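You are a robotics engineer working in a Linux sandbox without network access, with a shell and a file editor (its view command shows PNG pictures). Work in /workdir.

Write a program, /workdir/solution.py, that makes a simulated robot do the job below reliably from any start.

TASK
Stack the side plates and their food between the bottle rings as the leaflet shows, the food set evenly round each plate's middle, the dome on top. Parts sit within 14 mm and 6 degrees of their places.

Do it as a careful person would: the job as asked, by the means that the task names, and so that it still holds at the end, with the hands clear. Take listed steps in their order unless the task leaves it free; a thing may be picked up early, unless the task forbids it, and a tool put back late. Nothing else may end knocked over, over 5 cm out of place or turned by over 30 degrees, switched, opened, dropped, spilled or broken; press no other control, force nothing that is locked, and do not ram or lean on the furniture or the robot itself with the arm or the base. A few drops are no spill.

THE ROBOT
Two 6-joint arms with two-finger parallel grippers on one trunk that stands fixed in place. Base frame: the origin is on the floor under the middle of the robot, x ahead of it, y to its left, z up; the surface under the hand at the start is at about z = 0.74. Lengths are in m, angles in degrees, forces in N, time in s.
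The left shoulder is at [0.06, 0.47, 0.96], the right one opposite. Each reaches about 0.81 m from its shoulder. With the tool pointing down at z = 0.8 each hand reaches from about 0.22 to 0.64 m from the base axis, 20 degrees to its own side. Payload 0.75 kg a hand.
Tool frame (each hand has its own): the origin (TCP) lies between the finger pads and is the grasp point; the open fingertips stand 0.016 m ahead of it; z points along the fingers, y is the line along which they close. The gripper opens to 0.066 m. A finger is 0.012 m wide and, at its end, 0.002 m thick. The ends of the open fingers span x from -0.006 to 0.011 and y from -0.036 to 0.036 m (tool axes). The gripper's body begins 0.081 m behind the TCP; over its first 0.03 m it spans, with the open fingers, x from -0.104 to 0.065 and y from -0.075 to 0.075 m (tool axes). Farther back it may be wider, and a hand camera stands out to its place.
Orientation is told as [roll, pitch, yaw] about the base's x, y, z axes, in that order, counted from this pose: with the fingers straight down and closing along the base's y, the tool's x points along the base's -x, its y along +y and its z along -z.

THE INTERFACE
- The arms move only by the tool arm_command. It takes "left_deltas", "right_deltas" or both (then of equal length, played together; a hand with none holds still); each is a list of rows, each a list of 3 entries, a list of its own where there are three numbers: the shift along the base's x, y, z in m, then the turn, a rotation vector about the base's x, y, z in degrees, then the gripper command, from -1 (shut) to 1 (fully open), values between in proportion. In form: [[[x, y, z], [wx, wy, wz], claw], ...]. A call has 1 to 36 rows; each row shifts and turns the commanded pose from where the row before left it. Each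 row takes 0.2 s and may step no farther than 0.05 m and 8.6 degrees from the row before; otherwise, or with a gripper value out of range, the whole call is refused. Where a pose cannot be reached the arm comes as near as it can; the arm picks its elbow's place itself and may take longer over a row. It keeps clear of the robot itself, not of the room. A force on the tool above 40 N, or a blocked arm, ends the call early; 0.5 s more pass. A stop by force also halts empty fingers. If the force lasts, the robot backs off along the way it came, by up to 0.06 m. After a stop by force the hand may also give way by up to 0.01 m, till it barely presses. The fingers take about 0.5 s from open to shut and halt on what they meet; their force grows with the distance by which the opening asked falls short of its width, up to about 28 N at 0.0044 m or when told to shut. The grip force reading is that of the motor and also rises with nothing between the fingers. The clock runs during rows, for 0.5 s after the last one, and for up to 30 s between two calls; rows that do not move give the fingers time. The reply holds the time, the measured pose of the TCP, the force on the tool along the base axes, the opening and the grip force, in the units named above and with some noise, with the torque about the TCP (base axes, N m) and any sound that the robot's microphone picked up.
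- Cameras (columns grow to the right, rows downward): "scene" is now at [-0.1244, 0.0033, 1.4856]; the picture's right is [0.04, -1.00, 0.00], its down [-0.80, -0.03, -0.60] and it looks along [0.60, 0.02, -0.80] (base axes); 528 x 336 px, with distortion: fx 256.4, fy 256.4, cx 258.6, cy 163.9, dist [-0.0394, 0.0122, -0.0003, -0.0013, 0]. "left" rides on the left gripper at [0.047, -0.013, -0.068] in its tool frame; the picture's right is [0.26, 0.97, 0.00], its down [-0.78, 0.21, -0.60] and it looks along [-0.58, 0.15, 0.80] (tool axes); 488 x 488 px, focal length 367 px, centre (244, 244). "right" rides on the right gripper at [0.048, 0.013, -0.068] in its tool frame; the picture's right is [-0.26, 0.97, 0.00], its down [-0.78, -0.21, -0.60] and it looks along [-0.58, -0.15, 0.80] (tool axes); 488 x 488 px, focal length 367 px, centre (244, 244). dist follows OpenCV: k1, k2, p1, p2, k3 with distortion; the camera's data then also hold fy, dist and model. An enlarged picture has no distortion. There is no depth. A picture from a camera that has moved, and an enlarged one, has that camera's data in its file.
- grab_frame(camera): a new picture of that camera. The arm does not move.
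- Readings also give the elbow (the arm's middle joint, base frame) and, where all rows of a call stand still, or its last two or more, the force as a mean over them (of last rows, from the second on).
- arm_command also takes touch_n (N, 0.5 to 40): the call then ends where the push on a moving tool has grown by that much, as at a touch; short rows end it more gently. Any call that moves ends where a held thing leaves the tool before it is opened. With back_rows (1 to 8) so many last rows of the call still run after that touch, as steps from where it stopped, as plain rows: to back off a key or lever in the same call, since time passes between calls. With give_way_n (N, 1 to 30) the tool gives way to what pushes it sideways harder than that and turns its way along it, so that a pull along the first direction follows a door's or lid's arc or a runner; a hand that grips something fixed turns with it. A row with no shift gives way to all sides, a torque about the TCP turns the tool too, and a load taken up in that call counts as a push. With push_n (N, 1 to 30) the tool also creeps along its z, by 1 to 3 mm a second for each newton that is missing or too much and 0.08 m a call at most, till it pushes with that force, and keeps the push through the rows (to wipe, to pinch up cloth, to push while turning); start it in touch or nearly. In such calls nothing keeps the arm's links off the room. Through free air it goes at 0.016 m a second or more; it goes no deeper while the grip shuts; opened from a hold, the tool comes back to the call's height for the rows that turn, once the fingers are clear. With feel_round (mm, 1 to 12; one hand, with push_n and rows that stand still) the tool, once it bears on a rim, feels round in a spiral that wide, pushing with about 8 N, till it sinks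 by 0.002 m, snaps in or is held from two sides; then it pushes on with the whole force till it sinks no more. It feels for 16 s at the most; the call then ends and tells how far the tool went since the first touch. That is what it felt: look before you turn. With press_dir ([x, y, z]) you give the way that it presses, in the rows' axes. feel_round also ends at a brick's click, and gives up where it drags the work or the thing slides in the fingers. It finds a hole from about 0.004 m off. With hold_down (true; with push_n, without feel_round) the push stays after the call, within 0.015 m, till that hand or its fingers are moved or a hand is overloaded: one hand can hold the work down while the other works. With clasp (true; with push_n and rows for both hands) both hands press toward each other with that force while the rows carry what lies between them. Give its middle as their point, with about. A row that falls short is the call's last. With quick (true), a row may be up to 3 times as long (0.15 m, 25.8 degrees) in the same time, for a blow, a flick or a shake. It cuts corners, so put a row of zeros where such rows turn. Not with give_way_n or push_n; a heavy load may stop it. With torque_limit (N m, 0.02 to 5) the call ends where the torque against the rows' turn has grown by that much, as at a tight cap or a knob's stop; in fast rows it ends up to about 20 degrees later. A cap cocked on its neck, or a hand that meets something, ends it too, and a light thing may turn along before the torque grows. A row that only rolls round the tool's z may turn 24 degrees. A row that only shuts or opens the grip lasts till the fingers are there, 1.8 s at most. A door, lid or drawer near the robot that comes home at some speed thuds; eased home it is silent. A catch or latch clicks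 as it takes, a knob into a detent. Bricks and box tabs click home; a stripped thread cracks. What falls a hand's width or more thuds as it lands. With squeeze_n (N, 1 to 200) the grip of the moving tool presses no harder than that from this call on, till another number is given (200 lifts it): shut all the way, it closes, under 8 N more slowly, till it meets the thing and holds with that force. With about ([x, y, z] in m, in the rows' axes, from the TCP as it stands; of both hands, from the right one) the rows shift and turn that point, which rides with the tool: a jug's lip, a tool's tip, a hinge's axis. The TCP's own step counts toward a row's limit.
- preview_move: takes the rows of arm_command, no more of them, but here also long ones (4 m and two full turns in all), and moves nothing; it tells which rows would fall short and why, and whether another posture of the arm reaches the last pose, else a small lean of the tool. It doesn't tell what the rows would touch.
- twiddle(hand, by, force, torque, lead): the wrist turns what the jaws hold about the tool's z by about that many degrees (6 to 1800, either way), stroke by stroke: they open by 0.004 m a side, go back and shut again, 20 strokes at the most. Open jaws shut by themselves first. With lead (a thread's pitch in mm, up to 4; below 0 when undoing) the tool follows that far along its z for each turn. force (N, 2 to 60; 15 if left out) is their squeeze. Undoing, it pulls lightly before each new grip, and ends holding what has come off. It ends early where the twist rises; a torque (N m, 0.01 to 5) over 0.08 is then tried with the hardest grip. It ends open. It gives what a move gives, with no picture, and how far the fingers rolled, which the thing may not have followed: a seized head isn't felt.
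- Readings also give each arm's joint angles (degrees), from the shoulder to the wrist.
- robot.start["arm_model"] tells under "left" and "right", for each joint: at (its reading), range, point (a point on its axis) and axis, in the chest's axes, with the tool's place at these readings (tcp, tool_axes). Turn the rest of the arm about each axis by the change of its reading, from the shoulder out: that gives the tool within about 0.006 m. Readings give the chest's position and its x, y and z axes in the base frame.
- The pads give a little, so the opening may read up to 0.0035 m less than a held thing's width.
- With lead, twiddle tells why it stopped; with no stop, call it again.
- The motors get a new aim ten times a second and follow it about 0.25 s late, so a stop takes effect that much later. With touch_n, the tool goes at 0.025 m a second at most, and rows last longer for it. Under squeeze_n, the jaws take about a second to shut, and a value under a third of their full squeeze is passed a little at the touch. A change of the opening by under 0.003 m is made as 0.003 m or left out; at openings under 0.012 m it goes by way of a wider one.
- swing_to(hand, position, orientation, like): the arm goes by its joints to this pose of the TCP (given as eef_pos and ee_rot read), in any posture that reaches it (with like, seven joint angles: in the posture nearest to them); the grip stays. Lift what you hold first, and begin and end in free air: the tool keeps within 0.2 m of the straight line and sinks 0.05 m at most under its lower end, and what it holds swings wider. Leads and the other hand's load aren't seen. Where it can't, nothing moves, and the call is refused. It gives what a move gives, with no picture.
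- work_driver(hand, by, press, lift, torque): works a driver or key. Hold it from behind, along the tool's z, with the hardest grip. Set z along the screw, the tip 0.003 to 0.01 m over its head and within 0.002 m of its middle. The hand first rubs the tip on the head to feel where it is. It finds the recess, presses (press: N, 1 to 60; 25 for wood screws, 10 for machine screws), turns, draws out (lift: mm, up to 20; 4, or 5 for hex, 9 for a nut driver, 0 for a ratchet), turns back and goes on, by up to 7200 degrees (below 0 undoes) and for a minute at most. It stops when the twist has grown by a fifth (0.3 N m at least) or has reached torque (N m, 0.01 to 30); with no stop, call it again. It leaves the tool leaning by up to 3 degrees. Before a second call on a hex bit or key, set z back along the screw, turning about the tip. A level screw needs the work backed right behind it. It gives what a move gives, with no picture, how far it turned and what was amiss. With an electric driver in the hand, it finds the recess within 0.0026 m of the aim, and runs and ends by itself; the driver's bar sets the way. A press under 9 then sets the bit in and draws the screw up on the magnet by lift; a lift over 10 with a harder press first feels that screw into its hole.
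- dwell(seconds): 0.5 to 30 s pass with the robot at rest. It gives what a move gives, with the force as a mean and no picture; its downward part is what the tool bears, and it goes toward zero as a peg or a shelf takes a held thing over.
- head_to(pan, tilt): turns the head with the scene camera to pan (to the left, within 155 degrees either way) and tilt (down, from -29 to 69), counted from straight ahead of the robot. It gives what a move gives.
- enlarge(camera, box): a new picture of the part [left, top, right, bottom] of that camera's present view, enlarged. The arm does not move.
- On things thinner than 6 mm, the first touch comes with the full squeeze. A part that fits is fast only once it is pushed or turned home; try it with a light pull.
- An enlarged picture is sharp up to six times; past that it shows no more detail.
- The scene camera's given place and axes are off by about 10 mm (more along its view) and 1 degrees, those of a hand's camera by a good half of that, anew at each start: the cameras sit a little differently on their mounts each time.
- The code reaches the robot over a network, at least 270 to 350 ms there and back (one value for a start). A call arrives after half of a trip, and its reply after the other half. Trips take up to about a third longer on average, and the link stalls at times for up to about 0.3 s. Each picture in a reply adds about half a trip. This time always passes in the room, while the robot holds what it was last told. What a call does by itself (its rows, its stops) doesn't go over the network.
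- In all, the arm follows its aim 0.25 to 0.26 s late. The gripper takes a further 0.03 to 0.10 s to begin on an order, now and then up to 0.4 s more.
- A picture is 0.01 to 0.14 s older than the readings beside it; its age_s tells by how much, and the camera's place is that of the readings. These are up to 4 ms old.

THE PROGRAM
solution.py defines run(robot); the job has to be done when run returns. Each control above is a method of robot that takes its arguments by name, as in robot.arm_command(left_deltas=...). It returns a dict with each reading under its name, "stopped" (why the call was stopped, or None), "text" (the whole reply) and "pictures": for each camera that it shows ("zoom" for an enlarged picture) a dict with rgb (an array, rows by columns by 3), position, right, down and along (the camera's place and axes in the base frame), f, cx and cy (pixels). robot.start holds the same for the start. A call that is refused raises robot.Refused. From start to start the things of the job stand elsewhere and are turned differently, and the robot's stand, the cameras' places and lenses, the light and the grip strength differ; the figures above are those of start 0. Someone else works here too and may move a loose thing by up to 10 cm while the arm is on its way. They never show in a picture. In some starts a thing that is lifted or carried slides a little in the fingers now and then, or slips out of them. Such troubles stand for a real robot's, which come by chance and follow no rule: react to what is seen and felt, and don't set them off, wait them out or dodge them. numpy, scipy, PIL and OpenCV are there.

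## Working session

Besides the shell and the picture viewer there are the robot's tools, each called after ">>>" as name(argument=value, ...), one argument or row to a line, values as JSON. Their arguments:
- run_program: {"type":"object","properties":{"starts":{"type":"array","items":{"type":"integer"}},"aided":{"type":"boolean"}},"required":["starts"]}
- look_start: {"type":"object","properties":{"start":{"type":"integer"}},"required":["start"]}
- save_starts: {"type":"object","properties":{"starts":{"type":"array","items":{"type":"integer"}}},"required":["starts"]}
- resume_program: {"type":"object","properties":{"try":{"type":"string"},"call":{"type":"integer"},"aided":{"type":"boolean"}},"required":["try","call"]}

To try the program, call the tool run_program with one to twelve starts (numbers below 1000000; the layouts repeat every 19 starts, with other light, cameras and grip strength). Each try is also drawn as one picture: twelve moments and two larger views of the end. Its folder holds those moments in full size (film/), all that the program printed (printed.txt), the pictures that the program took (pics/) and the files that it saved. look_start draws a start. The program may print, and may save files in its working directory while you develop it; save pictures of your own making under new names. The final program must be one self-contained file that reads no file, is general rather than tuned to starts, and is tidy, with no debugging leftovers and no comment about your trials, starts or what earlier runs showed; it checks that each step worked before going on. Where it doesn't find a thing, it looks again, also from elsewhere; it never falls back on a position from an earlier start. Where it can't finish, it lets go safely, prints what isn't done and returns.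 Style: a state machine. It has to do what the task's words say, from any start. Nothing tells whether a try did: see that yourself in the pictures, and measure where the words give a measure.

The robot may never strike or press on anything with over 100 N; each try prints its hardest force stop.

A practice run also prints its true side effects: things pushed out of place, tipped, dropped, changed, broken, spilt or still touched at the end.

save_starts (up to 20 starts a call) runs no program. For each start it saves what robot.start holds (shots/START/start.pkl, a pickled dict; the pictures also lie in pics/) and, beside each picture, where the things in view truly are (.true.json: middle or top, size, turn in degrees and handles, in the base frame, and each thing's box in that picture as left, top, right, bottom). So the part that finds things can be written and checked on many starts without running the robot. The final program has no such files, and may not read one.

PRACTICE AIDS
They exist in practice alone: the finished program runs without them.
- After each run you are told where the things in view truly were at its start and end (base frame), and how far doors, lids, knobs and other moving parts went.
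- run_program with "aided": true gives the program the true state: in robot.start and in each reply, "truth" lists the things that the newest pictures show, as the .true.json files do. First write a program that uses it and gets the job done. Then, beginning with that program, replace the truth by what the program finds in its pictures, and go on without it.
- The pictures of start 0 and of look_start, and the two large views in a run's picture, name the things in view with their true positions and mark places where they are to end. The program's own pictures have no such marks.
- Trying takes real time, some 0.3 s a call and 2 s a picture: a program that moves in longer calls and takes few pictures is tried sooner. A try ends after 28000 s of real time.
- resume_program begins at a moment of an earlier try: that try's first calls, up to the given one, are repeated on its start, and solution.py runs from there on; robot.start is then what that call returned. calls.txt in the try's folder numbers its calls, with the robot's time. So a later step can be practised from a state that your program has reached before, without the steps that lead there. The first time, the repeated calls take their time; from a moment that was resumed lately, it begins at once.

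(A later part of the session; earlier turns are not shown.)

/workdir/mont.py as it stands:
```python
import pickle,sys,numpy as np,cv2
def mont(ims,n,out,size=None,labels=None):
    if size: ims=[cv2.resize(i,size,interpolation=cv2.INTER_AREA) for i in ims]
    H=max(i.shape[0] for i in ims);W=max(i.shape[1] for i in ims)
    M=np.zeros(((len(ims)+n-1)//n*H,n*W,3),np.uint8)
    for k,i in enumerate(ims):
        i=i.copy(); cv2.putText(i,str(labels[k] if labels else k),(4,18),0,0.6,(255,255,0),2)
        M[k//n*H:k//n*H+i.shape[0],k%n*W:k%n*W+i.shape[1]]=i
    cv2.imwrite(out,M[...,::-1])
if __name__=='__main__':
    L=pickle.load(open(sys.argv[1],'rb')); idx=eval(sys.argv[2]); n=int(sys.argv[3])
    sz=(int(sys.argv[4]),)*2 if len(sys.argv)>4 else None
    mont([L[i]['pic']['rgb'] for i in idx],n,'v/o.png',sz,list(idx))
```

>>> run_program(
  starts=[239,240,241,242,243,244,245,246,247,249,252,253],
)

```text
start 239: the program ran to its end; ended at 1098 s after 592 calls; force stops 0; side effects: none; picture: runs/029_start239/film.png
truly, at the start (base frame, m): navy side plate middle [0.551, -0.148, 0.75], turned -92.0 degrees; pale blue side plate middle [0.532, 0.102, 0.75], turned -78.0 degrees; patterned side plate middle [0.581, -0.468, 0.75], turned -84.0 degrees; bottle ring middle [0.326, 0.228, 0.77], turned -88.0 degrees; bottle ring middle [0.322, 0.011, 0.77], turned -95.0 degrees; bottle dome middle [0.337, -0.56, 0.792], turned -48.0 degrees; apple piece middle [0.363, -0.116, 0.764], turned -96.0 degrees; apple piece middle [0.307, -0.116, 0.764], turned -96.0 degrees; apple piece middle [0.365, -0.201, 0.764], turned -90.0 degrees; brownie middle [0.288, -0.194, 0.763], turned 56.0 degrees; brownie middle [0.365, -0.291, 0.763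], turned -85.0 degrees; mini pepper middle [0.568, -0.304, 0.751], turned 11.0 degrees; mini pepper middle [0.294, -0.277, 0.761], turned 87.0 degrees; snack board middle [0.333, -0.205, 0.745], turned -90.0 degrees
truly, at the end (base frame, m): navy side plate middle [0.499, -0.675, 0.75], turned 173.0 degrees; pale blue side plate middle [0.502, -0.677, 0.816], turned 148.0 degrees; patterned side plate middle [0.495, -0.674, 0.882], turned -109.0 degrees; bottle ring middle [0.501, -0.676, 0.842], turned -1.0 degrees; bottle ring middle [0.499, -0.673, 0.776], turned -180.0 degrees; bottle dome middle [0.499, -0.673, 0.93], turned -1.0 degrees; apple piece middle [0.475, -0.691, 0.76], turned -59.0 degrees; apple piece middle [0.498, -0.644, 0.76], turned 180.0 degrees; brownie middle [0.478, -0.676, 0.825], turned 90.0 degrees; mini pepper middle [0.52, -0.675, 0.889], turned -91.0 degrees; mini pepper middle [0.477, -0.671, 0.889], turned 90.0 degrees; snack board middle [0.331, -0.206, 0.745], turned -90.0 degrees
The stack is complete.

start 240: the program ran to its end; ended at 1130 s after 610 calls; force stops 0; side effects: none; picture: runs/029_start240/film.png
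truly, at the start (base frame, m): navy side plate middle [0.591, -0.136, 0.75], turned -102.0 degrees; pale blue side plate middle [0.603, 0.124, 0.75], turned -96.0 degrees; patterned side plate middle [0.649, -0.379, 0.75], turned -84.0 degrees; bottle ring middle [0.391, 0.297, 0.77], turned -107.0 degrees; bottle ring middle [0.388, 0.104, 0.77], turned -68.0 degrees; bottle dome middle [0.394, -0.489, 0.792], turned 173.0 degrees; apple piece middle [0.42, -0.049, 0.764], turned -94.0 degrees; apple piece middle [0.364, -0.051, 0.764], turned -94.0 degrees; apple piece middle [0.424, -0.134, 0.764], turned -89.0 degrees; brownie middle [0.324, -0.148, 0.761], turned 29.0 degrees; brownie middle [0.434, -0.255, 0.763], turned 78.0 degrees; mini pepper middle [0.366, -0.201, 0.761], turned 5.0 degrees; mini pepper middle [0.341, -0.266, 0.761], turned 55.0 degrees; snack board middle [0.393, -0.14, 0.745], turned -88.0 degrees
truly, at the end (base frame, m): navy side plate middle [0.571, -0.583, 0.75], turned 179.0 degrees; pale blue side plate middle [0.57, -0.581, 0.816], turned -175.0 degrees; patterned side plate middle [0.571, -0.583, 0.882], turned -111.0 degrees; bottle ring middle [0.571, -0.583, 0.842], turned 179.0 degrees; bottle ring middle [0.571, -0.582, 0.776], turned -179.0 degrees; bottle dome middle [0.574, -0.585, 0.93], turned -90.0 degrees; apple piece middle [0.548, -0.599, 0.76], turned -59.0 degrees; apple piece middle [0.571, -0.551, 0.76], turned -179.0 degrees; brownie middle [0.55, -0.582, 0.825], turned -90.0 degrees; mini pepper middle [0.595, -0.583, 0.889], turned -89.0 degrees; mini pepper middle [0.55, -0.582, 0.889], turned 90.0 degrees
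The stack is complete.

start 241: the program ran to its end; ended at 1237 s after 678 calls; force stops 0; side effects: none; picture: runs/029_start241/film.png
truly, at the start (base frame, m): navy side plate middle [0.535, 0.037, 0.75], turned 166.0 degrees; pale blue side plate middle [0.543, 0.276, 0.75], turned -92.0 degrees; patterned side plate middle [0.563, -0.297, 0.75], turned 179.0 degrees; bottle ring middle [0.387, 0.454, 0.77], turned -90.0 degrees; bottle ring middle [0.323, 0.253, 0.77], turned -93.0 degrees; bottle dome middle [0.332, -0.275, 0.792], turned 152.0 degrees; apple piece middle [0.355, 0.073, 0.764], turned -95.0 degrees; apple piece middle [0.299, 0.072, 0.764], turned -95.0 degrees; apple piece middle [0.359, -0.012, 0.764], turned -89.0 degrees; brownie middle [0.282, 0.001, 0.763], turned -7.0 degrees; brownie middle [0.36, -0.102, 0.763], turned -84.0 degrees; mini pepper middle [0.299, -0.078, 0.761], turned 4.0 degrees; mini pepper middle [0.3, -0.126, 0.761], turned 7.0 degrees; snack board middle [0.327, -0.018, 0.745], turned -89.0 degrees
truly, at the end (base frame, m): navy side plate middle [0.436, -0.472, 0.75], turned 25.0 degrees; pale blue side plate middle [0.437, -0.472, 0.816], turned -171.0 degrees; patterned side plate middle [0.434, -0.471, 0.882], turned 146.0 degrees; bottle ring middle [0.435, -0.47, 0.776], turned -89.0 degrees; bottle ring middle [0.438, -0.471, 0.842], turned 0.0 degrees; bottle dome middle [0.436, -0.472, 0.93], turned 89.0 degrees; apple piece middle [0.408, -0.488, 0.76], turned -59.0 degrees; apple piece middle [0.435, -0.442, 0.76], turned -179.0 degrees; brownie middle [0.413, -0.471, 0.825], turned -89.0 degrees; mini pepper middle [0.415, -0.471, 0.889], turned 90.0 degrees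; mini pepper middle [0.456, -0.469, 0.889], turned -90.0 degrees
carry (apple piece): stopped in row 17 (right hand): the held thing left the tool; the commanded pose is now the measured one
The stack is complete.

start 242: the program ran to its end; ended at 1279 s after 731 calls; force stops 0; side effects: none; picture: runs/029_start242/film.png
truly, at the start (base frame, m): navy side plate middle [0.536, -0.095, 0.75], turned 178.0 degrees; pale blue side plate middle [0.538, 0.169, 0.75], turned -98.0 degrees; patterned side plate middle [0.575, -0.346, 0.75], turned -96.0 degrees; bottle ring middle [0.328, 0.318, 0.77], turned -82.0 degrees; bottle ring middle [0.327, 0.116, 0.77], turned -93.0 degrees; bottle dome middle [0.377, -0.407, 0.792], turned -176.0 degrees; apple piece middle [0.36, -0.012, 0.764], turned -97.0 degrees; apple piece middle [0.304, -0.011, 0.764], turned -97.0 degrees; apple piece middle [0.36, -0.097, 0.764], turned -92.0 degrees; brownie middle [0.299, -0.126, 0.763], turned 13.0 degrees; brownie middle [0.359, -0.187, 0.763], turned -86.0 degrees; mini pepper middle [0.288, -0.195, 0.761], turned 167.0 degrees; mini pepper middle [0.383, -0.291, 0.751], turned -10.0 degrees; snack board middle [0.329, -0.101, 0.745], turned -91.0 degrees
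truly, at the end (base frame, m): navy side plate middle [0.526, 0.402, 0.75], turned -47.0 degrees; pale blue side plate middle [0.528, 0.402, 0.816], turned -62.0 degrees; patterned side plate middle [0.525, 0.404, 0.882], turned -46.0 degrees; bottle ring middle [0.526, 0.402, 0.842], turned -90.0 degrees; bottle ring middle [0.523, 0.402, 0.776], turned -1.0 degrees; bottle dome middle [0.525, 0.405, 0.93], turned 0.0 degrees; apple piece middle [0.499, 0.387, 0.76], turned -60.0 degrees; brownie middle [0.503, 0.403, 0.825], turned -90.0 degrees; mini pepper middle [0.544, 0.405, 0.889], turned -91.0 degrees; mini pepper middle [0.503, 0.405, 0.889], turned 91.0 degrees
lift (patterned plate): stopped in row 6 (right hand): the held thing left the tool; the commanded pose is now the measured one
The stack is complete.

start 243: the program ran to its end; ended at 1173 s after 660 calls; force stops 0; side effects: none; picture: runs/029_start243/film.png
truly, at the start (base frame, m): navy side plate middle [0.581, -0.022, 0.75], turned -89.0 degrees; pale blue side plate middle [0.602, 0.266, 0.75], turned -101.0 degrees; patterned side plate middle [0.637, -0.309, 0.75], turned -71.0 degrees; bottle ring middle [0.381, 0.401, 0.77], turned 176.0 degrees; bottle ring middle [0.387, 0.218, 0.77], turned -78.0 degrees; bottle dome middle [0.412, -0.324, 0.792], turned -89.0 degrees; apple piece middle [0.418, 0.019, 0.764], turned -93.0 degrees; apple piece middle [0.362, 0.016, 0.764], turned -93.0 degrees; apple piece middle [0.424, -0.066, 0.764], turned -88.0 degrees; brownie middle [0.348, -0.066, 0.763], turned -77.0 degrees; brownie middle [0.438, -0.188, 0.763], turned 101.0 degrees; mini pepper middle [0.314, -0.28, 0.751], turned -94.0 degrees;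 mini pepper middle [0.301, 0.055, 0.751], turned 78.0 degrees; snack board middle [0.393, -0.072, 0.745], turned -87.0 degrees
truly, at the end (base frame, m): navy side plate middle [0.517, -0.504, 0.75], turned 147.0 degrees; pale blue side plate middle [0.516, -0.503, 0.816], turned 64.0 degrees; patterned side plate middle [0.518, -0.505, 0.882], turned -103.0 degrees; bottle ring middle [0.518, -0.502, 0.842], turned 0.0 degrees; bottle ring middle [0.518, -0.503, 0.776], turned 89.0 degrees; bottle dome middle [0.519, -0.505, 0.93], turned -91.0 degrees; apple piece middle [0.492, -0.521, 0.76], turned -60.0 degrees; apple piece middle [0.516, -0.473, 0.76], turned -180.0 degrees; brownie middle [0.493, -0.503, 0.825], turned 90.0 degrees; mini pepper middle [0.54, -0.503, 0.889], turned -90.0 degrees; mini pepper middle [0.496, -0.506, 0.889], turned 90.0 degrees
The stack is complete.

start 244: the program ran to its end; ended at 1048 s after 602 calls; force stops 0; side effects: none; picture: runs/029_start244/film.png
truly, at the start (base frame, m): navy side plate middle [0.609, -0.105, 0.75], turned -91.0 degrees; pale blue side plate middle [0.578, 0.137, 0.75], turned -85.0 degrees; patterned side plate middle [0.626, -0.418, 0.75], turned 31.0 degrees; bottle ring middle [0.374, 0.258, 0.77], turned -98.0 degrees; bottle ring middle [0.39, 0.081, 0.77], turned -92.0 degrees; bottle dome middle [0.406, -0.403, 0.792], turned -98.0 degrees; apple piece middle [0.418, -0.068, 0.764], turned -96.0 degrees; apple piece middle [0.362, -0.067, 0.764], turned -96.0 degrees; apple piece middle [0.419, -0.153, 0.764], turned -91.0 degrees; brownie middle [0.357, -0.151, 0.763], turned -91.0 degrees; brownie middle [0.418, -0.243, 0.763], turned -86.0 degrees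; mini pepper middle [0.333, -0.211, 0.761], turned 160.0 degrees; mini pepper middle [0.362, -0.28, 0.761], turned 90.0 degrees; snack board middle [0.387, -0.157, 0.745], turned -91.0 degrees
truly, at the end (base frame, m): navy side plate middle [0.477, -0.598, 0.75], turned 142.0 degrees; pale blue side plate middle [0.477, -0.596, 0.816], turned 177.0 degrees; patterned side plate middle [0.476, -0.596, 0.882], turned -5.0 degrees; bottle ring middle [0.476, -0.595, 0.842], turned -89.0 degrees; bottle ring middle [0.475, -0.597, 0.776], turned -179.0 degrees; bottle dome middle [0.479, -0.599, 0.93], turned -89.0 degrees; apple piece middle [0.452, -0.614, 0.76], turned -59.0 degrees; apple piece middle [0.476, -0.567, 0.76], turned -179.0 degrees; brownie middle [0.452, -0.598, 0.825], turned -90.0 degrees; mini pepper middle [0.456, -0.598, 0.889], turned 91.0 degrees; mini pepper middle [0.5, -0.597, 0.889], turned -89.0 degrees
The stack is complete.

start 245: the program ran to its end; ended at 1159 s after 635 calls; force stops 0; side effects: none; picture: runs/029_start245/film.png
truly, at the start (base frame, m): navy side plate middle [0.587, -0.168, 0.75], turned -78.0 degrees; pale blue side plate middle [0.586, 0.071, 0.75], turned -176.0 degrees; patterned side plate middle [0.618, -0.414, 0.75], turned 0.0 degrees; bottle ring middle [0.49, 0.294, 0.77], turned -100.0 degrees; bottle ring middle [0.398, 0.131, 0.77], turned -95.0 degrees; bottle dome middle [0.41, -0.46, 0.792], turned -95.0 degrees; apple piece middle [0.412, -0.06, 0.764], turned -102.0 degrees; apple piece middle [0.357, -0.054, 0.764], turned -102.0 degrees; apple piece middle [0.405, -0.144, 0.764], turned -97.0 degrees; brownie middle [0.339, -0.151, 0.763], turned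 -178.0 degrees; brownie middle [0.407, -0.262, 0.763], turned 7.0 degrees; mini pepper middle [0.338, -0.203, 0.761], turned -3.0 degrees; mini pepper middle [0.332, -0.319, 0.751], turned -97.0 degrees; snack board middle [0.373, -0.146, 0.745], turned -96.0 degrees
truly, at the end (base frame, m): navy side plate middle [0.539, -0.61, 0.75], turned -159.0 degrees; pale blue side plate middle [0.541, -0.611, 0.816], turned 76.0 degrees; patterned side plate middle [0.538, -0.609, 0.882], turned -27.0 degrees; bottle ring middle [0.541, -0.609, 0.842], turned -180.0 degrees; bottle ring middle [0.538, -0.61, 0.776], turned -90.0 degrees; bottle dome middle [0.539, -0.61, 0.93], turned -90.0 degrees; apple piece middle [0.513, -0.625, 0.76], turned -59.0 degrees; apple piece middle [0.537, -0.58, 0.76], turned -180.0 degrees; brownie middle [0.517, -0.611, 0.825], turned 89.0 degrees; mini pepper middle [0.56, -0.609, 0.889], turned -90.0 degrees; mini pepper middle [0.518, -0.609, 0.889], turned 89.0 degrees
The stack is complete.

start 246: the program ran to its end; ended at 1226 s after 638 calls; force stops 0; side effects: none; picture: runs/029_start246/film.png
truly, at the start (base frame, m): navy side plate middle [0.585, -0.144, 0.75], turned -167.0 degrees; pale blue side plate middle [0.591, 0.151, 0.75], turned -94.0 degrees; patterned side plate middle [0.625, -0.42, 0.75], turned -3.0 degrees; bottle ring middle [0.389, 0.244, 0.77], turned -93.0 degrees; bottle ring middle [0.37, 0.086, 0.77], turned -89.0 degrees; bottle dome middle [0.381, -0.448, 0.792], turned -79.0 degrees; apple piece middle [0.398, -0.063, 0.764], turned -92.0 degrees; apple piece middle [0.342, -0.067, 0.764], turned -92.0 degrees; apple piece middle [0.405, -0.148, 0.764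], turned -87.0 degrees; brownie middle [0.305, -0.144, 0.762], turned 48.0 degrees; brownie middle [0.432, -0.241, 0.763], turned -85.0 degrees; mini pepper middle [0.349, -0.217, 0.761], turned 7.0 degrees; mini pepper middle [0.312, -0.284, 0.758], turned -151.0 degrees; snack board middle [0.374, -0.155, 0.745], turned -86.0 degrees
truly, at the end (base frame, m): navy side plate middle [0.507, -0.608, 0.75], turned 101.0 degrees; pale blue side plate middle [0.508, -0.609, 0.816], turned 120.0 degrees; patterned side plate middle [0.506, -0.608, 0.882], turned -43.0 degrees; bottle ring middle [0.507, -0.606, 0.842], turned -90.0 degrees; bottle ring middle [0.508, -0.606, 0.776], turned -180.0 degrees; bottle dome middle [0.508, -0.609, 0.93], turned -90.0 degrees; apple piece middle [0.484, -0.624, 0.76], turned -60.0 degrees; apple piece middle [0.505, -0.579, 0.76], turned -180.0 degrees; brownie middle [0.483, -0.608, 0.825], turned -90.0 degrees; mini pepper middle [0.53, -0.609, 0.889], turned -90.0 degrees; mini pepper middle [0.483, -0.613, 0.889], turned 89.0 degrees
approach (brownie): there is no sure grasp on the brownie
The stack is complete.

start 247: the program ran to its end; ended at 1737 s after 881 calls; force stops 0; side effects: none; picture: runs/029_start247/film.png
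truly, at the start (base frame, m): navy side plate middle [0.574, -0.143, 0.75], turned -88.0 degrees; pale blue side plate middle [0.58, 0.109, 0.75], turned -91.0 degrees; patterned side plate middle [0.69, -0.382, 0.75], turned -89.0 degrees; bottle ring middle [0.46, 0.328, 0.77], turned -84.0 degrees; bottle ring middle [0.372, 0.134, 0.77], turned -93.0 degrees; bottle dome middle [0.447, -0.439, 0.792], turned 107.0 degrees; apple piece middle [0.407, -0.063, 0.764], turned -94.0 degrees; apple piece middle [0.351, -0.065, 0.764], turned -94.0 degrees; apple piece middle [0.412, -0.148, 0.764], turned -88.0 degrees; brownie middle [0.299, -0.131, 0.758], turned 86.0 degrees; brownie middle [0.433, -0.294, 0.76], turned -157.0 degrees; mini pepper middle [0.354, -0.215, 0.761], turned 5.0 degrees; mini pepper middle [0.311, -0.295, 0.752], turned 112.0 degrees; snack board middle [0.381, -0.154, 0.745], turned -88.0 degrees
truly, at the end (base frame, m): navy side plate middle [0.413, -0.63, 0.75], turned -21.0 degrees; pale blue side plate middle [0.409, -0.626, 0.816], turned 172.0 degrees; patterned side plate middle [0.411, -0.631, 0.882], turned -152.0 degrees; bottle ring middle [0.41, -0.624, 0.842], turned -179.0 degrees; bottle ring middle [0.413, -0.628, 0.776], turned 91.0 degrees; bottle dome middle [0.418, -0.631, 0.93], turned 180.0 degrees; apple piece middle [0.386, -0.645, 0.76], turned -60.0 degrees; apple piece middle [0.413, -0.598, 0.76], turned 180.0 degrees; brownie middle [0.388, -0.627, 0.825], turned 91.0 degrees; mini pepper middle [0.435, -0.631, 0.889], turned -89.0 degrees; mini pepper middle [0.391, -0.63, 0.89], turned 89.0 degrees
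carry (navy plate): the navy plate cannot be set down as it is held
carry (navy plate): stopped in row 12 (right hand): the held thing left the tool; the commanded pose is now the measured one
carry (navy plate): the right hand has no clear path
carry (navy plate): the right hand has no clear path
carry (navy plate): the right hand has no clear path
carry (pale blue plate): stopped in row 9 (right hand): the held thing left the tool; the commanded pose is now the measured one
The stack is complete.

start 249: the program ran to its end; ended at 1101 s after 587 calls; force stops 0; side effects: none; picture: runs/029_start249/film.png
truly, at the start (base frame, m): navy side plate middle [0.579, -0.071, 0.75], turned -4.0 degrees; pale blue side plate middle [0.585, 0.209, 0.75], turned -84.0 degrees; patterned side plate middle [0.572, -0.363, 0.75], turned -94.0 degrees; bottle ring middle [0.379, 0.325, 0.77], turned -117.0 degrees; bottle ring middle [0.384, 0.119, 0.77], turned -98.0 degrees; bottle dome middle [0.383, -0.383, 0.792], turned -94.0 degrees; apple piece middle [0.412, -0.015, 0.764], turned -95.0 degrees; apple piece middle [0.356, -0.015, 0.764], turned -95.0 degrees; apple piece middle [0.414, -0.1, 0.764], turned -90.0 degrees; brownie middle [0.353, -0.1, 0.763], turned -90.0 degrees; brownie middle [0.374, -0.229, 0.763], turned 173.0 degrees; mini pepper middle [0.309, -0.213, 0.754], turned -90.0 degrees; mini pepper middle [0.295, -0.057, 0.751], turned -91.0 degrees; snack board middle [0.383, -0.105, 0.745], turned -90.0 degrees
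truly, at the end (base frame, m): navy side plate middle [0.48, -0.564, 0.75], turned -128.0 degrees; pale blue side plate middle [0.482, -0.565, 0.816], turned 154.0 degrees; patterned side plate middle [0.476, -0.563, 0.882], turned -124.0 degrees; bottle ring middle [0.481, -0.565, 0.842], turned -90.0 degrees; bottle ring middle [0.481, -0.562, 0.776], turned 91.0 degrees; bottle dome middle [0.48, -0.564, 0.93], turned -90.0 degrees; apple piece middle [0.454, -0.58, 0.76], turned -60.0 degrees; apple piece middle [0.479, -0.533, 0.76], turned -179.0 degrees; brownie middle [0.456, -0.564, 0.825], turned -90.0 degrees; mini pepper middle [0.455, -0.565, 0.89], turned 91.0 degrees; mini pepper middle [0.5, -0.565, 0.889], turned -90.0 degrees
The stack is complete.

start 252: the program ran to its end; ended at 1246 s after 672 calls; force stops 0; side effects: none; picture: runs/029_start252/film.png
truly, at the start (base frame, m): navy side plate middle [0.533, 0.007, 0.75], turned -85.0 degrees; pale blue side plate middle [0.556, 0.315, 0.75], turned -84.0 degrees; patterned side plate middle [0.58, -0.26, 0.75], turned -86.0 degrees; bottle ring middle [0.342, 0.386, 0.77], turned -93.0 degrees; bottle ring middle [0.328, 0.217, 0.77], turned -92.0 degrees; bottle dome middle [0.357, -0.218, 0.792], turned -97.0 degrees; apple piece middle [0.351, 0.094, 0.764], turned -96.0 degrees; apple piece middle [0.295, 0.095, 0.764], turned -96.0 degrees; apple piece middle [0.353, 0.01, 0.764], turned -91.0 degrees; brownie middle [0.291, 0.01, 0.763], turned -91.0 degrees; brownie middle [0.366, -0.078, 0.763], turned -64.0 degrees; mini pepper middle [0.292, -0.055, 0.761], turned 3.0 degrees; mini pepper middle [0.292, -0.103, 0.761], turned 6.0 degrees; snack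 board middle [0.321, 0.005, 0.745], turned -90.0 degrees
truly, at the end (base frame, m): navy side plate middle [0.444, -0.455, 0.75], turned 153.0 degrees; pale blue side plate middle [0.444, -0.455, 0.816], turned -175.0 degrees; patterned side plate middle [0.442, -0.456, 0.882], turned -115.0 degrees; bottle ring middle [0.443, -0.453, 0.842], turned 0.0 degrees; bottle ring middle [0.443, -0.453, 0.776], turned 0.0 degrees; bottle dome middle [0.446, -0.456, 0.93], turned -91.0 degrees; apple piece middle [0.418, -0.469, 0.76], turned -59.0 degrees; apple piece middle [0.444, -0.427, 0.76], turned 179.0 degrees; brownie middle [0.419, -0.454, 0.825], turned -90.0 degrees; mini pepper middle [0.422, -0.455, 0.889], turned 90.0 degrees; mini pepper middle [0.465, -0.458, 0.889], turned -91.0 degrees
The stack is complete.

start 253: the program ran to its end; ended at 1120 s after 617 calls; force stops 0; side effects: none; picture: runs/029_start253/film.png
truly, at the start (base frame, m): navy side plate middle [0.589, -0.14, 0.75], turned 158.0 degrees; pale blue side plate middle [0.596, 0.132, 0.75], turned -85.0 degrees; patterned side plate middle [0.614, -0.435, 0.75], turned -20.0 degrees; bottle ring middle [0.394, 0.25, 0.77], turned -83.0 degrees; bottle ring middle [0.387, 0.076, 0.77], turned -83.0 degrees; bottle dome middle [0.389, -0.394, 0.792], turned -74.0 degrees; apple piece middle [0.394, -0.053, 0.764], turned -92.0 degrees; apple piece middle [0.338, -0.057, 0.764], turned -92.0 degrees; apple piece middle [0.402, -0.138, 0.764], turned -87.0 degrees; brownie middle [0.34, -0.142, 0.763], turned -87.0 degrees; brownie middle [0.418, -0.265, 0.763], turned -106.0 degrees; mini pepper middle [0.346, -0.207, 0.761], turned 7.0 degrees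; mini pepper middle [0.349, -0.255, 0.761], turned 10.0 degrees; snack board middle [0.37, -0.145, 0.745], turned -86.0 degrees
truly, at the end (base frame, m): navy side plate middle [0.445, -0.592, 0.75], turned 39.0 degrees; pale blue side plate middle [0.444, -0.59, 0.816], turned 160.0 degrees; patterned side plate middle [0.442, -0.591, 0.882], turned -71.0 degrees; bottle ring middle [0.444, -0.589, 0.842], turned -90.0 degrees; bottle ring middle [0.445, -0.59, 0.776], turned -180.0 degrees; bottle dome middle [0.445, -0.594, 0.93], turned -90.0 degrees; apple piece middle [0.416, -0.609, 0.76], turned -61.0 degrees; apple piece middle [0.443, -0.561, 0.76], turned -179.0 degrees; brownie middle [0.421, -0.591, 0.825], turned -90.0 degrees; mini pepper middle [0.424, -0.593, 0.889], turned 89.0 degrees; mini pepper middle [0.464, -0.594, 0.889], turned -90.0 degrees
The stack is complete.
```

```bash
cd /workdir && cat vf.py && ls runs | tail -20 && cat a3.txt 2>/dev/null | head -3 && diff -r src src_029 && echo same
```

```text
"""Measure a finished try: truth for what is listed, a picture fit for what is hidden."""
import sys,re,json,glob,os,cv2,numpy as np
from solution import *
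from mont import mont
NAMES={'navy':NAVY,'pale blue':BLUE,'patterned':PATTERNED,'ring':RING,'dome':DOME,'apple':APPLE,'brownie':BROWNIE,'pepper':PEPPER}
def parse(line):
    out=[]
    for n,p,y in re.findall(r'([a-z ]+) middle (\[[^\]]*\]), turned (-?[\d.]+)',line):
        s=next((v for k,v in NAMES.items() if k in n),None)
        if s: out.append(Thing(s,pose(eval(p),rotation(float(y)*DEG*Z))))
    return out
def load(f):
    d=json.load(open(f[:-4]+'.json')); d['rgb']=cv2.imread(f)[...,::-1]; return View(d,Head())
def off(place,t,goal):
    y=wrapped(heading(t.pose)-place.yaw,2*np.pi/t.shape.symmetry)/DEG if t.shape.symmetry else 0
    return np.linalg.norm(t.centre-goal[:3,3])/MM,abs(y)
ims=[];labels=[]
for line in open(sys.argv[1]):
    run,rest=line.split(' ',1); T=parse(rest); navy=next(t for t in T if t.shape is NAVY); mid=navy.centre
    P=leaflet(); res=[]; hidden=[]
    for p in P:
        g=p.goal(mid); c=[t for t in T if t.shape is p.shape and np.linalg.norm(t.centre-g[:3,3])<.02]
        if c: res.append(off(p,c[0],g))
        else: hidden.append(p)
    s='%s listed %d: worst %.1f mm %.0f deg |'%(run,len(res),*np.max(res,0))
    F=sorted(glob.glob('runs/%s/pics/*.png'%run),key=lambda f:int(os.path.basename(f).split('_')[0]))
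    head=Head(); big=[t for t in T if t.shape in PLATES]
    def load(f):
        d=json.load(open(f[:-4]+'.json')); d['rgb']=cv2.imread(f)[...,::-1]; return View(d,head)
    v=load(F[-1]); align(v,big,.04); v.cache.clear(); adjust([(v,t) for t in big],{v:np.r_[[.008]*3,[.02]*3]},3*MM); head.offset=v.offset
    box=json.load(open(F[-1][:-4]+'.json'))
    Zs=[f for f in F if 'zoom' in f and abs((d:=json.load(open(f[:-4]+'.json')))['f']/box['f']-1)<.06 and np.hypot(d['cx']-box['cx'],d['cy']-box['cy'])<.1*box['f']]
    for storey,food,plate in((0,APPLE,NAVY),(1,BROWNIE,BLUE)):
        pl=next(t for t in T if t.shape is plate)
        pcs=[(p,next((t for t in T if t.shape is food and np.linalg.norm(t.centre-p.goal(mid)[:3,3])<.02),Thing(food,p.goal(mid)))) for p in P if p.shape is food]
        best=None
        for f in Zs:
            v=load(f)
            if agreement([v],pl)[0]<.3: continue
            adjust([(v,t) for t in [pl]],{v:np.r_[[.002]*3,[.002]*3]},3*MM)
            fits=[fitted(food,t.pose,[v],LEVEL,4*MM) for p,t in pcs]
            q=min(t.score for t in fits)
            if best is None or q>best[0]: best=(q,f,v,fits)
        q,f,v,fits=best
        s+=' %s q%.2f'%(food.name[:5],q)+''.join(' %s%.0fmm/%.0f'%('H' if p in hidden else '',*off(p,t,p.goal(mid))) for (p,_),t in zip(pcs,fits))+' |'
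        im=v.rgb.copy()
        for p,_ in pcs: cv2.circle(im,tuple(int(a) for a in v.project(p.goal(mid)[None,:3,3])[0]),3,(0,255,0),-1)
        c=v.project(pl.centre[None])[0]; r=int(.11*v.zoom_at(pl.centre))
        ims.append(cv2.getRectSubPix(im,(2*r,2*r),tuple(map(float,c)))); labels.append(run[-3:])
    ims.append(cv2.imread(F[-1])[...,::-1].copy()); labels.append(run[-3:]); h,w=ims[-1].shape[:2]; ims[-1]=ims[-1][:,(w-h)//2:(w+h)//2]
    print(s,flush=True)
mont(ims,6,sys.argv[2],(300,300),labels)
027_start227
027_start228
027_start229
027_start231
027_start232
027_start237
027_start238
028_start227
029_start239
029_start240
029_start241
029_start242
029_start243
029_start244
029_start245
029_start246
029_start247
029_start249
029_start252
029_start253
027_start222 navy side plate middle [0.437, -0.472, 0.75], turned 25.0 degrees; pale blue side plate middle [0.438, -0.472, 0.816], turned 162.0 degrees; patterned side plate middle [0.435, -0.472, 0.882], turned 128.0 degrees; bottle ring middle [0.436, -0.469, 0.776], turned -89.0 degrees; bottle ring middle [0.437, -0.47, 0.842], turned 1.0 degrees; bottle dome middle [0.436, -0.473, 0.93], turned 90.0 degrees; apple piece middle [0.409, -0.488, 0.76], turned -59.0 degrees; apple piece middle [0.432, -0.442, 0.76], turned -179.0 degrees; brownie middle [0.414, -0.473, 0.825], turned 90.0 degrees; mini pepper middle [0.415, -0.474, 0.889], turned 91.0 degrees; mini pepper middle [0.457, -0.471, 0.889], turned -90.0 degrees
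027_start223 navy side plate middle [0.529, 0.405, 0.75], turned -51.0 degrees; pale blue side plate middle [0.532, 0.403, 0.816], turned -55.0 degrees; patterned side plate middle [0.528, 0.406, 0.882], turned -51.0 degrees; bottle ring middle [0.53, 0.404, 0.842], turned -90.0 degrees; bottle ring middle [0.527, 0.407, 0.776], turned -1.0 degrees; bottle dome middle [0.529, 0.408, 0.93], turned 0.0 degrees; apple piece middle [0.501, 0.391, 0.76], turned -59.0 degrees; brownie middle [0.505, 0.404, 0.825], turned -90.0 degrees; mini pepper middle [0.506, 0.406, 0.889], turned 90.0 degrees; mini pepper middle [0.548, 0.409, 0.889], turned -90.0 degrees
027_start228 navy side plate middle [0.526, -0.615, 0.75], turned 170.0 degrees; pale blue side plate middle [0.526, -0.615, 0.816], turned 159.0 degrees; patterned side plate middle [0.527, -0.618, 0.882], turned -130.0 degrees; bottle ring middle [0.527, -0.615, 0.842], turned -89.0 degrees; bottle ring middle [0.527, -0.617, 0.776], turned 91.0 degrees; bottle dome middle [0.528, -0.62, 0.93], turned 90.0 degrees; apple piece middle [0.497, -0.631, 0.76], turned -60.0 degrees; apple piece middle [0.522, -0.584, 0.76], turned -179.0 degrees; brownie middle [0.505, -0.615, 0.825], turned 90.0 degrees; brownie middle [0.548, -0.614, 0.825], turned 90.0 degrees; mini pepper middle [0.55, -0.617, 0.889], turned -89.0 degrees; mini pepper middle [0.506, -0.619, 0.889], turned 91.0 degrees
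same
```

```bash
cd /workdir && ls runs/029_start247 && cat runs/029_start247/printed.txt && python3 - <<'E'
S=[239,240,241,242,243,244,245,246,247,249,252,253]
N=[[.499,-.675],[.571,-.583],[.436,-.472],[.526,.402],[.517,-.504],[.477,-.598],[.539,-.610],[.507,-.608],[.413,-.630],[.480,-.564],[.444,-.455],[.445,-.592]]
B=[[.502,-.677],[.570,-.581],[.437,-.472],[.528,.402],[.516,-.503],[.477,-.596],[.541,-.611],[.508,-.609],[.409,-.626],[.482,-.565],[.444,-.455],[.444,-.590]]
P=[[.495,-.674],[.571,-.583],[.434,-.471],[.525,.404],[.518,-.505],[.476,-.596],[.538,-.609],[.506,-.608],[.411,-.631],[.476,-.563],[.442,-.456],[.442,-.591]]
with open('a4.txt','w') as f:
    for s,n,b,p in zip(S,N,B,P):
        f.write(f"029_start{s} navy side plate middle {n+[0.75]}, turned 0 degrees; pale blue side plate middle {b+[0.816]}, turned 0 degrees; patterned side plate middle {p+[0.882]}, turned 0 degrees\n")
E
time python3 vf.py a4.txt v/vf29.png
```

```text
calls.txt
film
film.png
pics
printed.txt
solution.py
carry (navy plate): the navy plate cannot be set down as it is held
carry (navy plate): stopped in row 12 (right hand): the held thing left the tool; the commanded pose is now the measured one
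carry (navy plate): the right hand has no clear path
carry (navy plate): the right hand has no clear path
carry (navy plate): the right hand has no clear path
carry (pale blue plate): stopped in row 9 (right hand): the held thing left the tool; the commanded pose is now the measured one
The stack is complete.
029_start239 listed 3: worst 4.1 mm 0 deg | apple q0.84 H4mm/0 H1mm/2 H2mm/0 | brown q0.75 H2mm/0 H3mm/2 |
029_start240 listed 3: worst 2.2 mm 0 deg | apple q0.87 H3mm/0 H2mm/1 H4mm/1 | brown q0.75 H1mm/0 H4mm/2 |
029_start241 listed 3: worst 2.2 mm 0 deg | apple q0.89 H4mm/1 H1mm/0 H2mm/1 | brown q0.76 H1mm/2 H3mm/2 |
029_start242 listed 3: worst 2.2 mm 0 deg | apple q0.72 H1mm/1 H3mm/1 H1mm/2 | brown q0.68 H2mm/2 H3mm/2 |
029_start243 listed 3: worst 1.4 mm 0 deg | apple q0.88 H6mm/0 H0mm/0 H3mm/0 | brown q0.75 H3mm/1 H1mm/2 |
029_start244 listed 3: worst 2.2 mm 0 deg | apple q0.87 H2mm/1 H1mm/1 H2mm/0 | brown q0.76 H1mm/1 H1mm/1 |
029_start245 listed 3: worst 2.2 mm 0 deg | apple q0.83 H4mm/2 H1mm/0 H1mm/1 | brown q0.74 H3mm/2 H2mm/3 |
029_start246 listed 3: worst 1.4 mm 0 deg | apple q0.81 H3mm/2 H2mm/0 H3mm/0 | brown q0.75 H2mm/1 H1mm/2 |
029_start247 listed 3: worst 5.7 mm 0 deg | apple q0.88 H2mm/2 H1mm/2 H1mm/1 | brown q0.76 H4mm/0 H3mm/3 |
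029_start249 listed 3: worst 4.1 mm 0 deg | apple q0.87 H3mm/1 H1mm/0 H2mm/0 | brown q0.73 H1mm/1 H1mm/0 |
029_start252 listed 3: worst 2.2 mm 0 deg | apple q0.87 H1mm/3 H3mm/3 H2mm/1 | brown q0.75 H0mm/2 H0mm/3 |
029_start253 listed 3: worst 3.2 mm 0 deg | apple q0.86 H2mm/3 H2mm/1 H3mm/1 | brown q0.78 H1mm/1 H2mm/3 |
real	0m22.128s
user	0m20.610s
sys	0m0.350s
```

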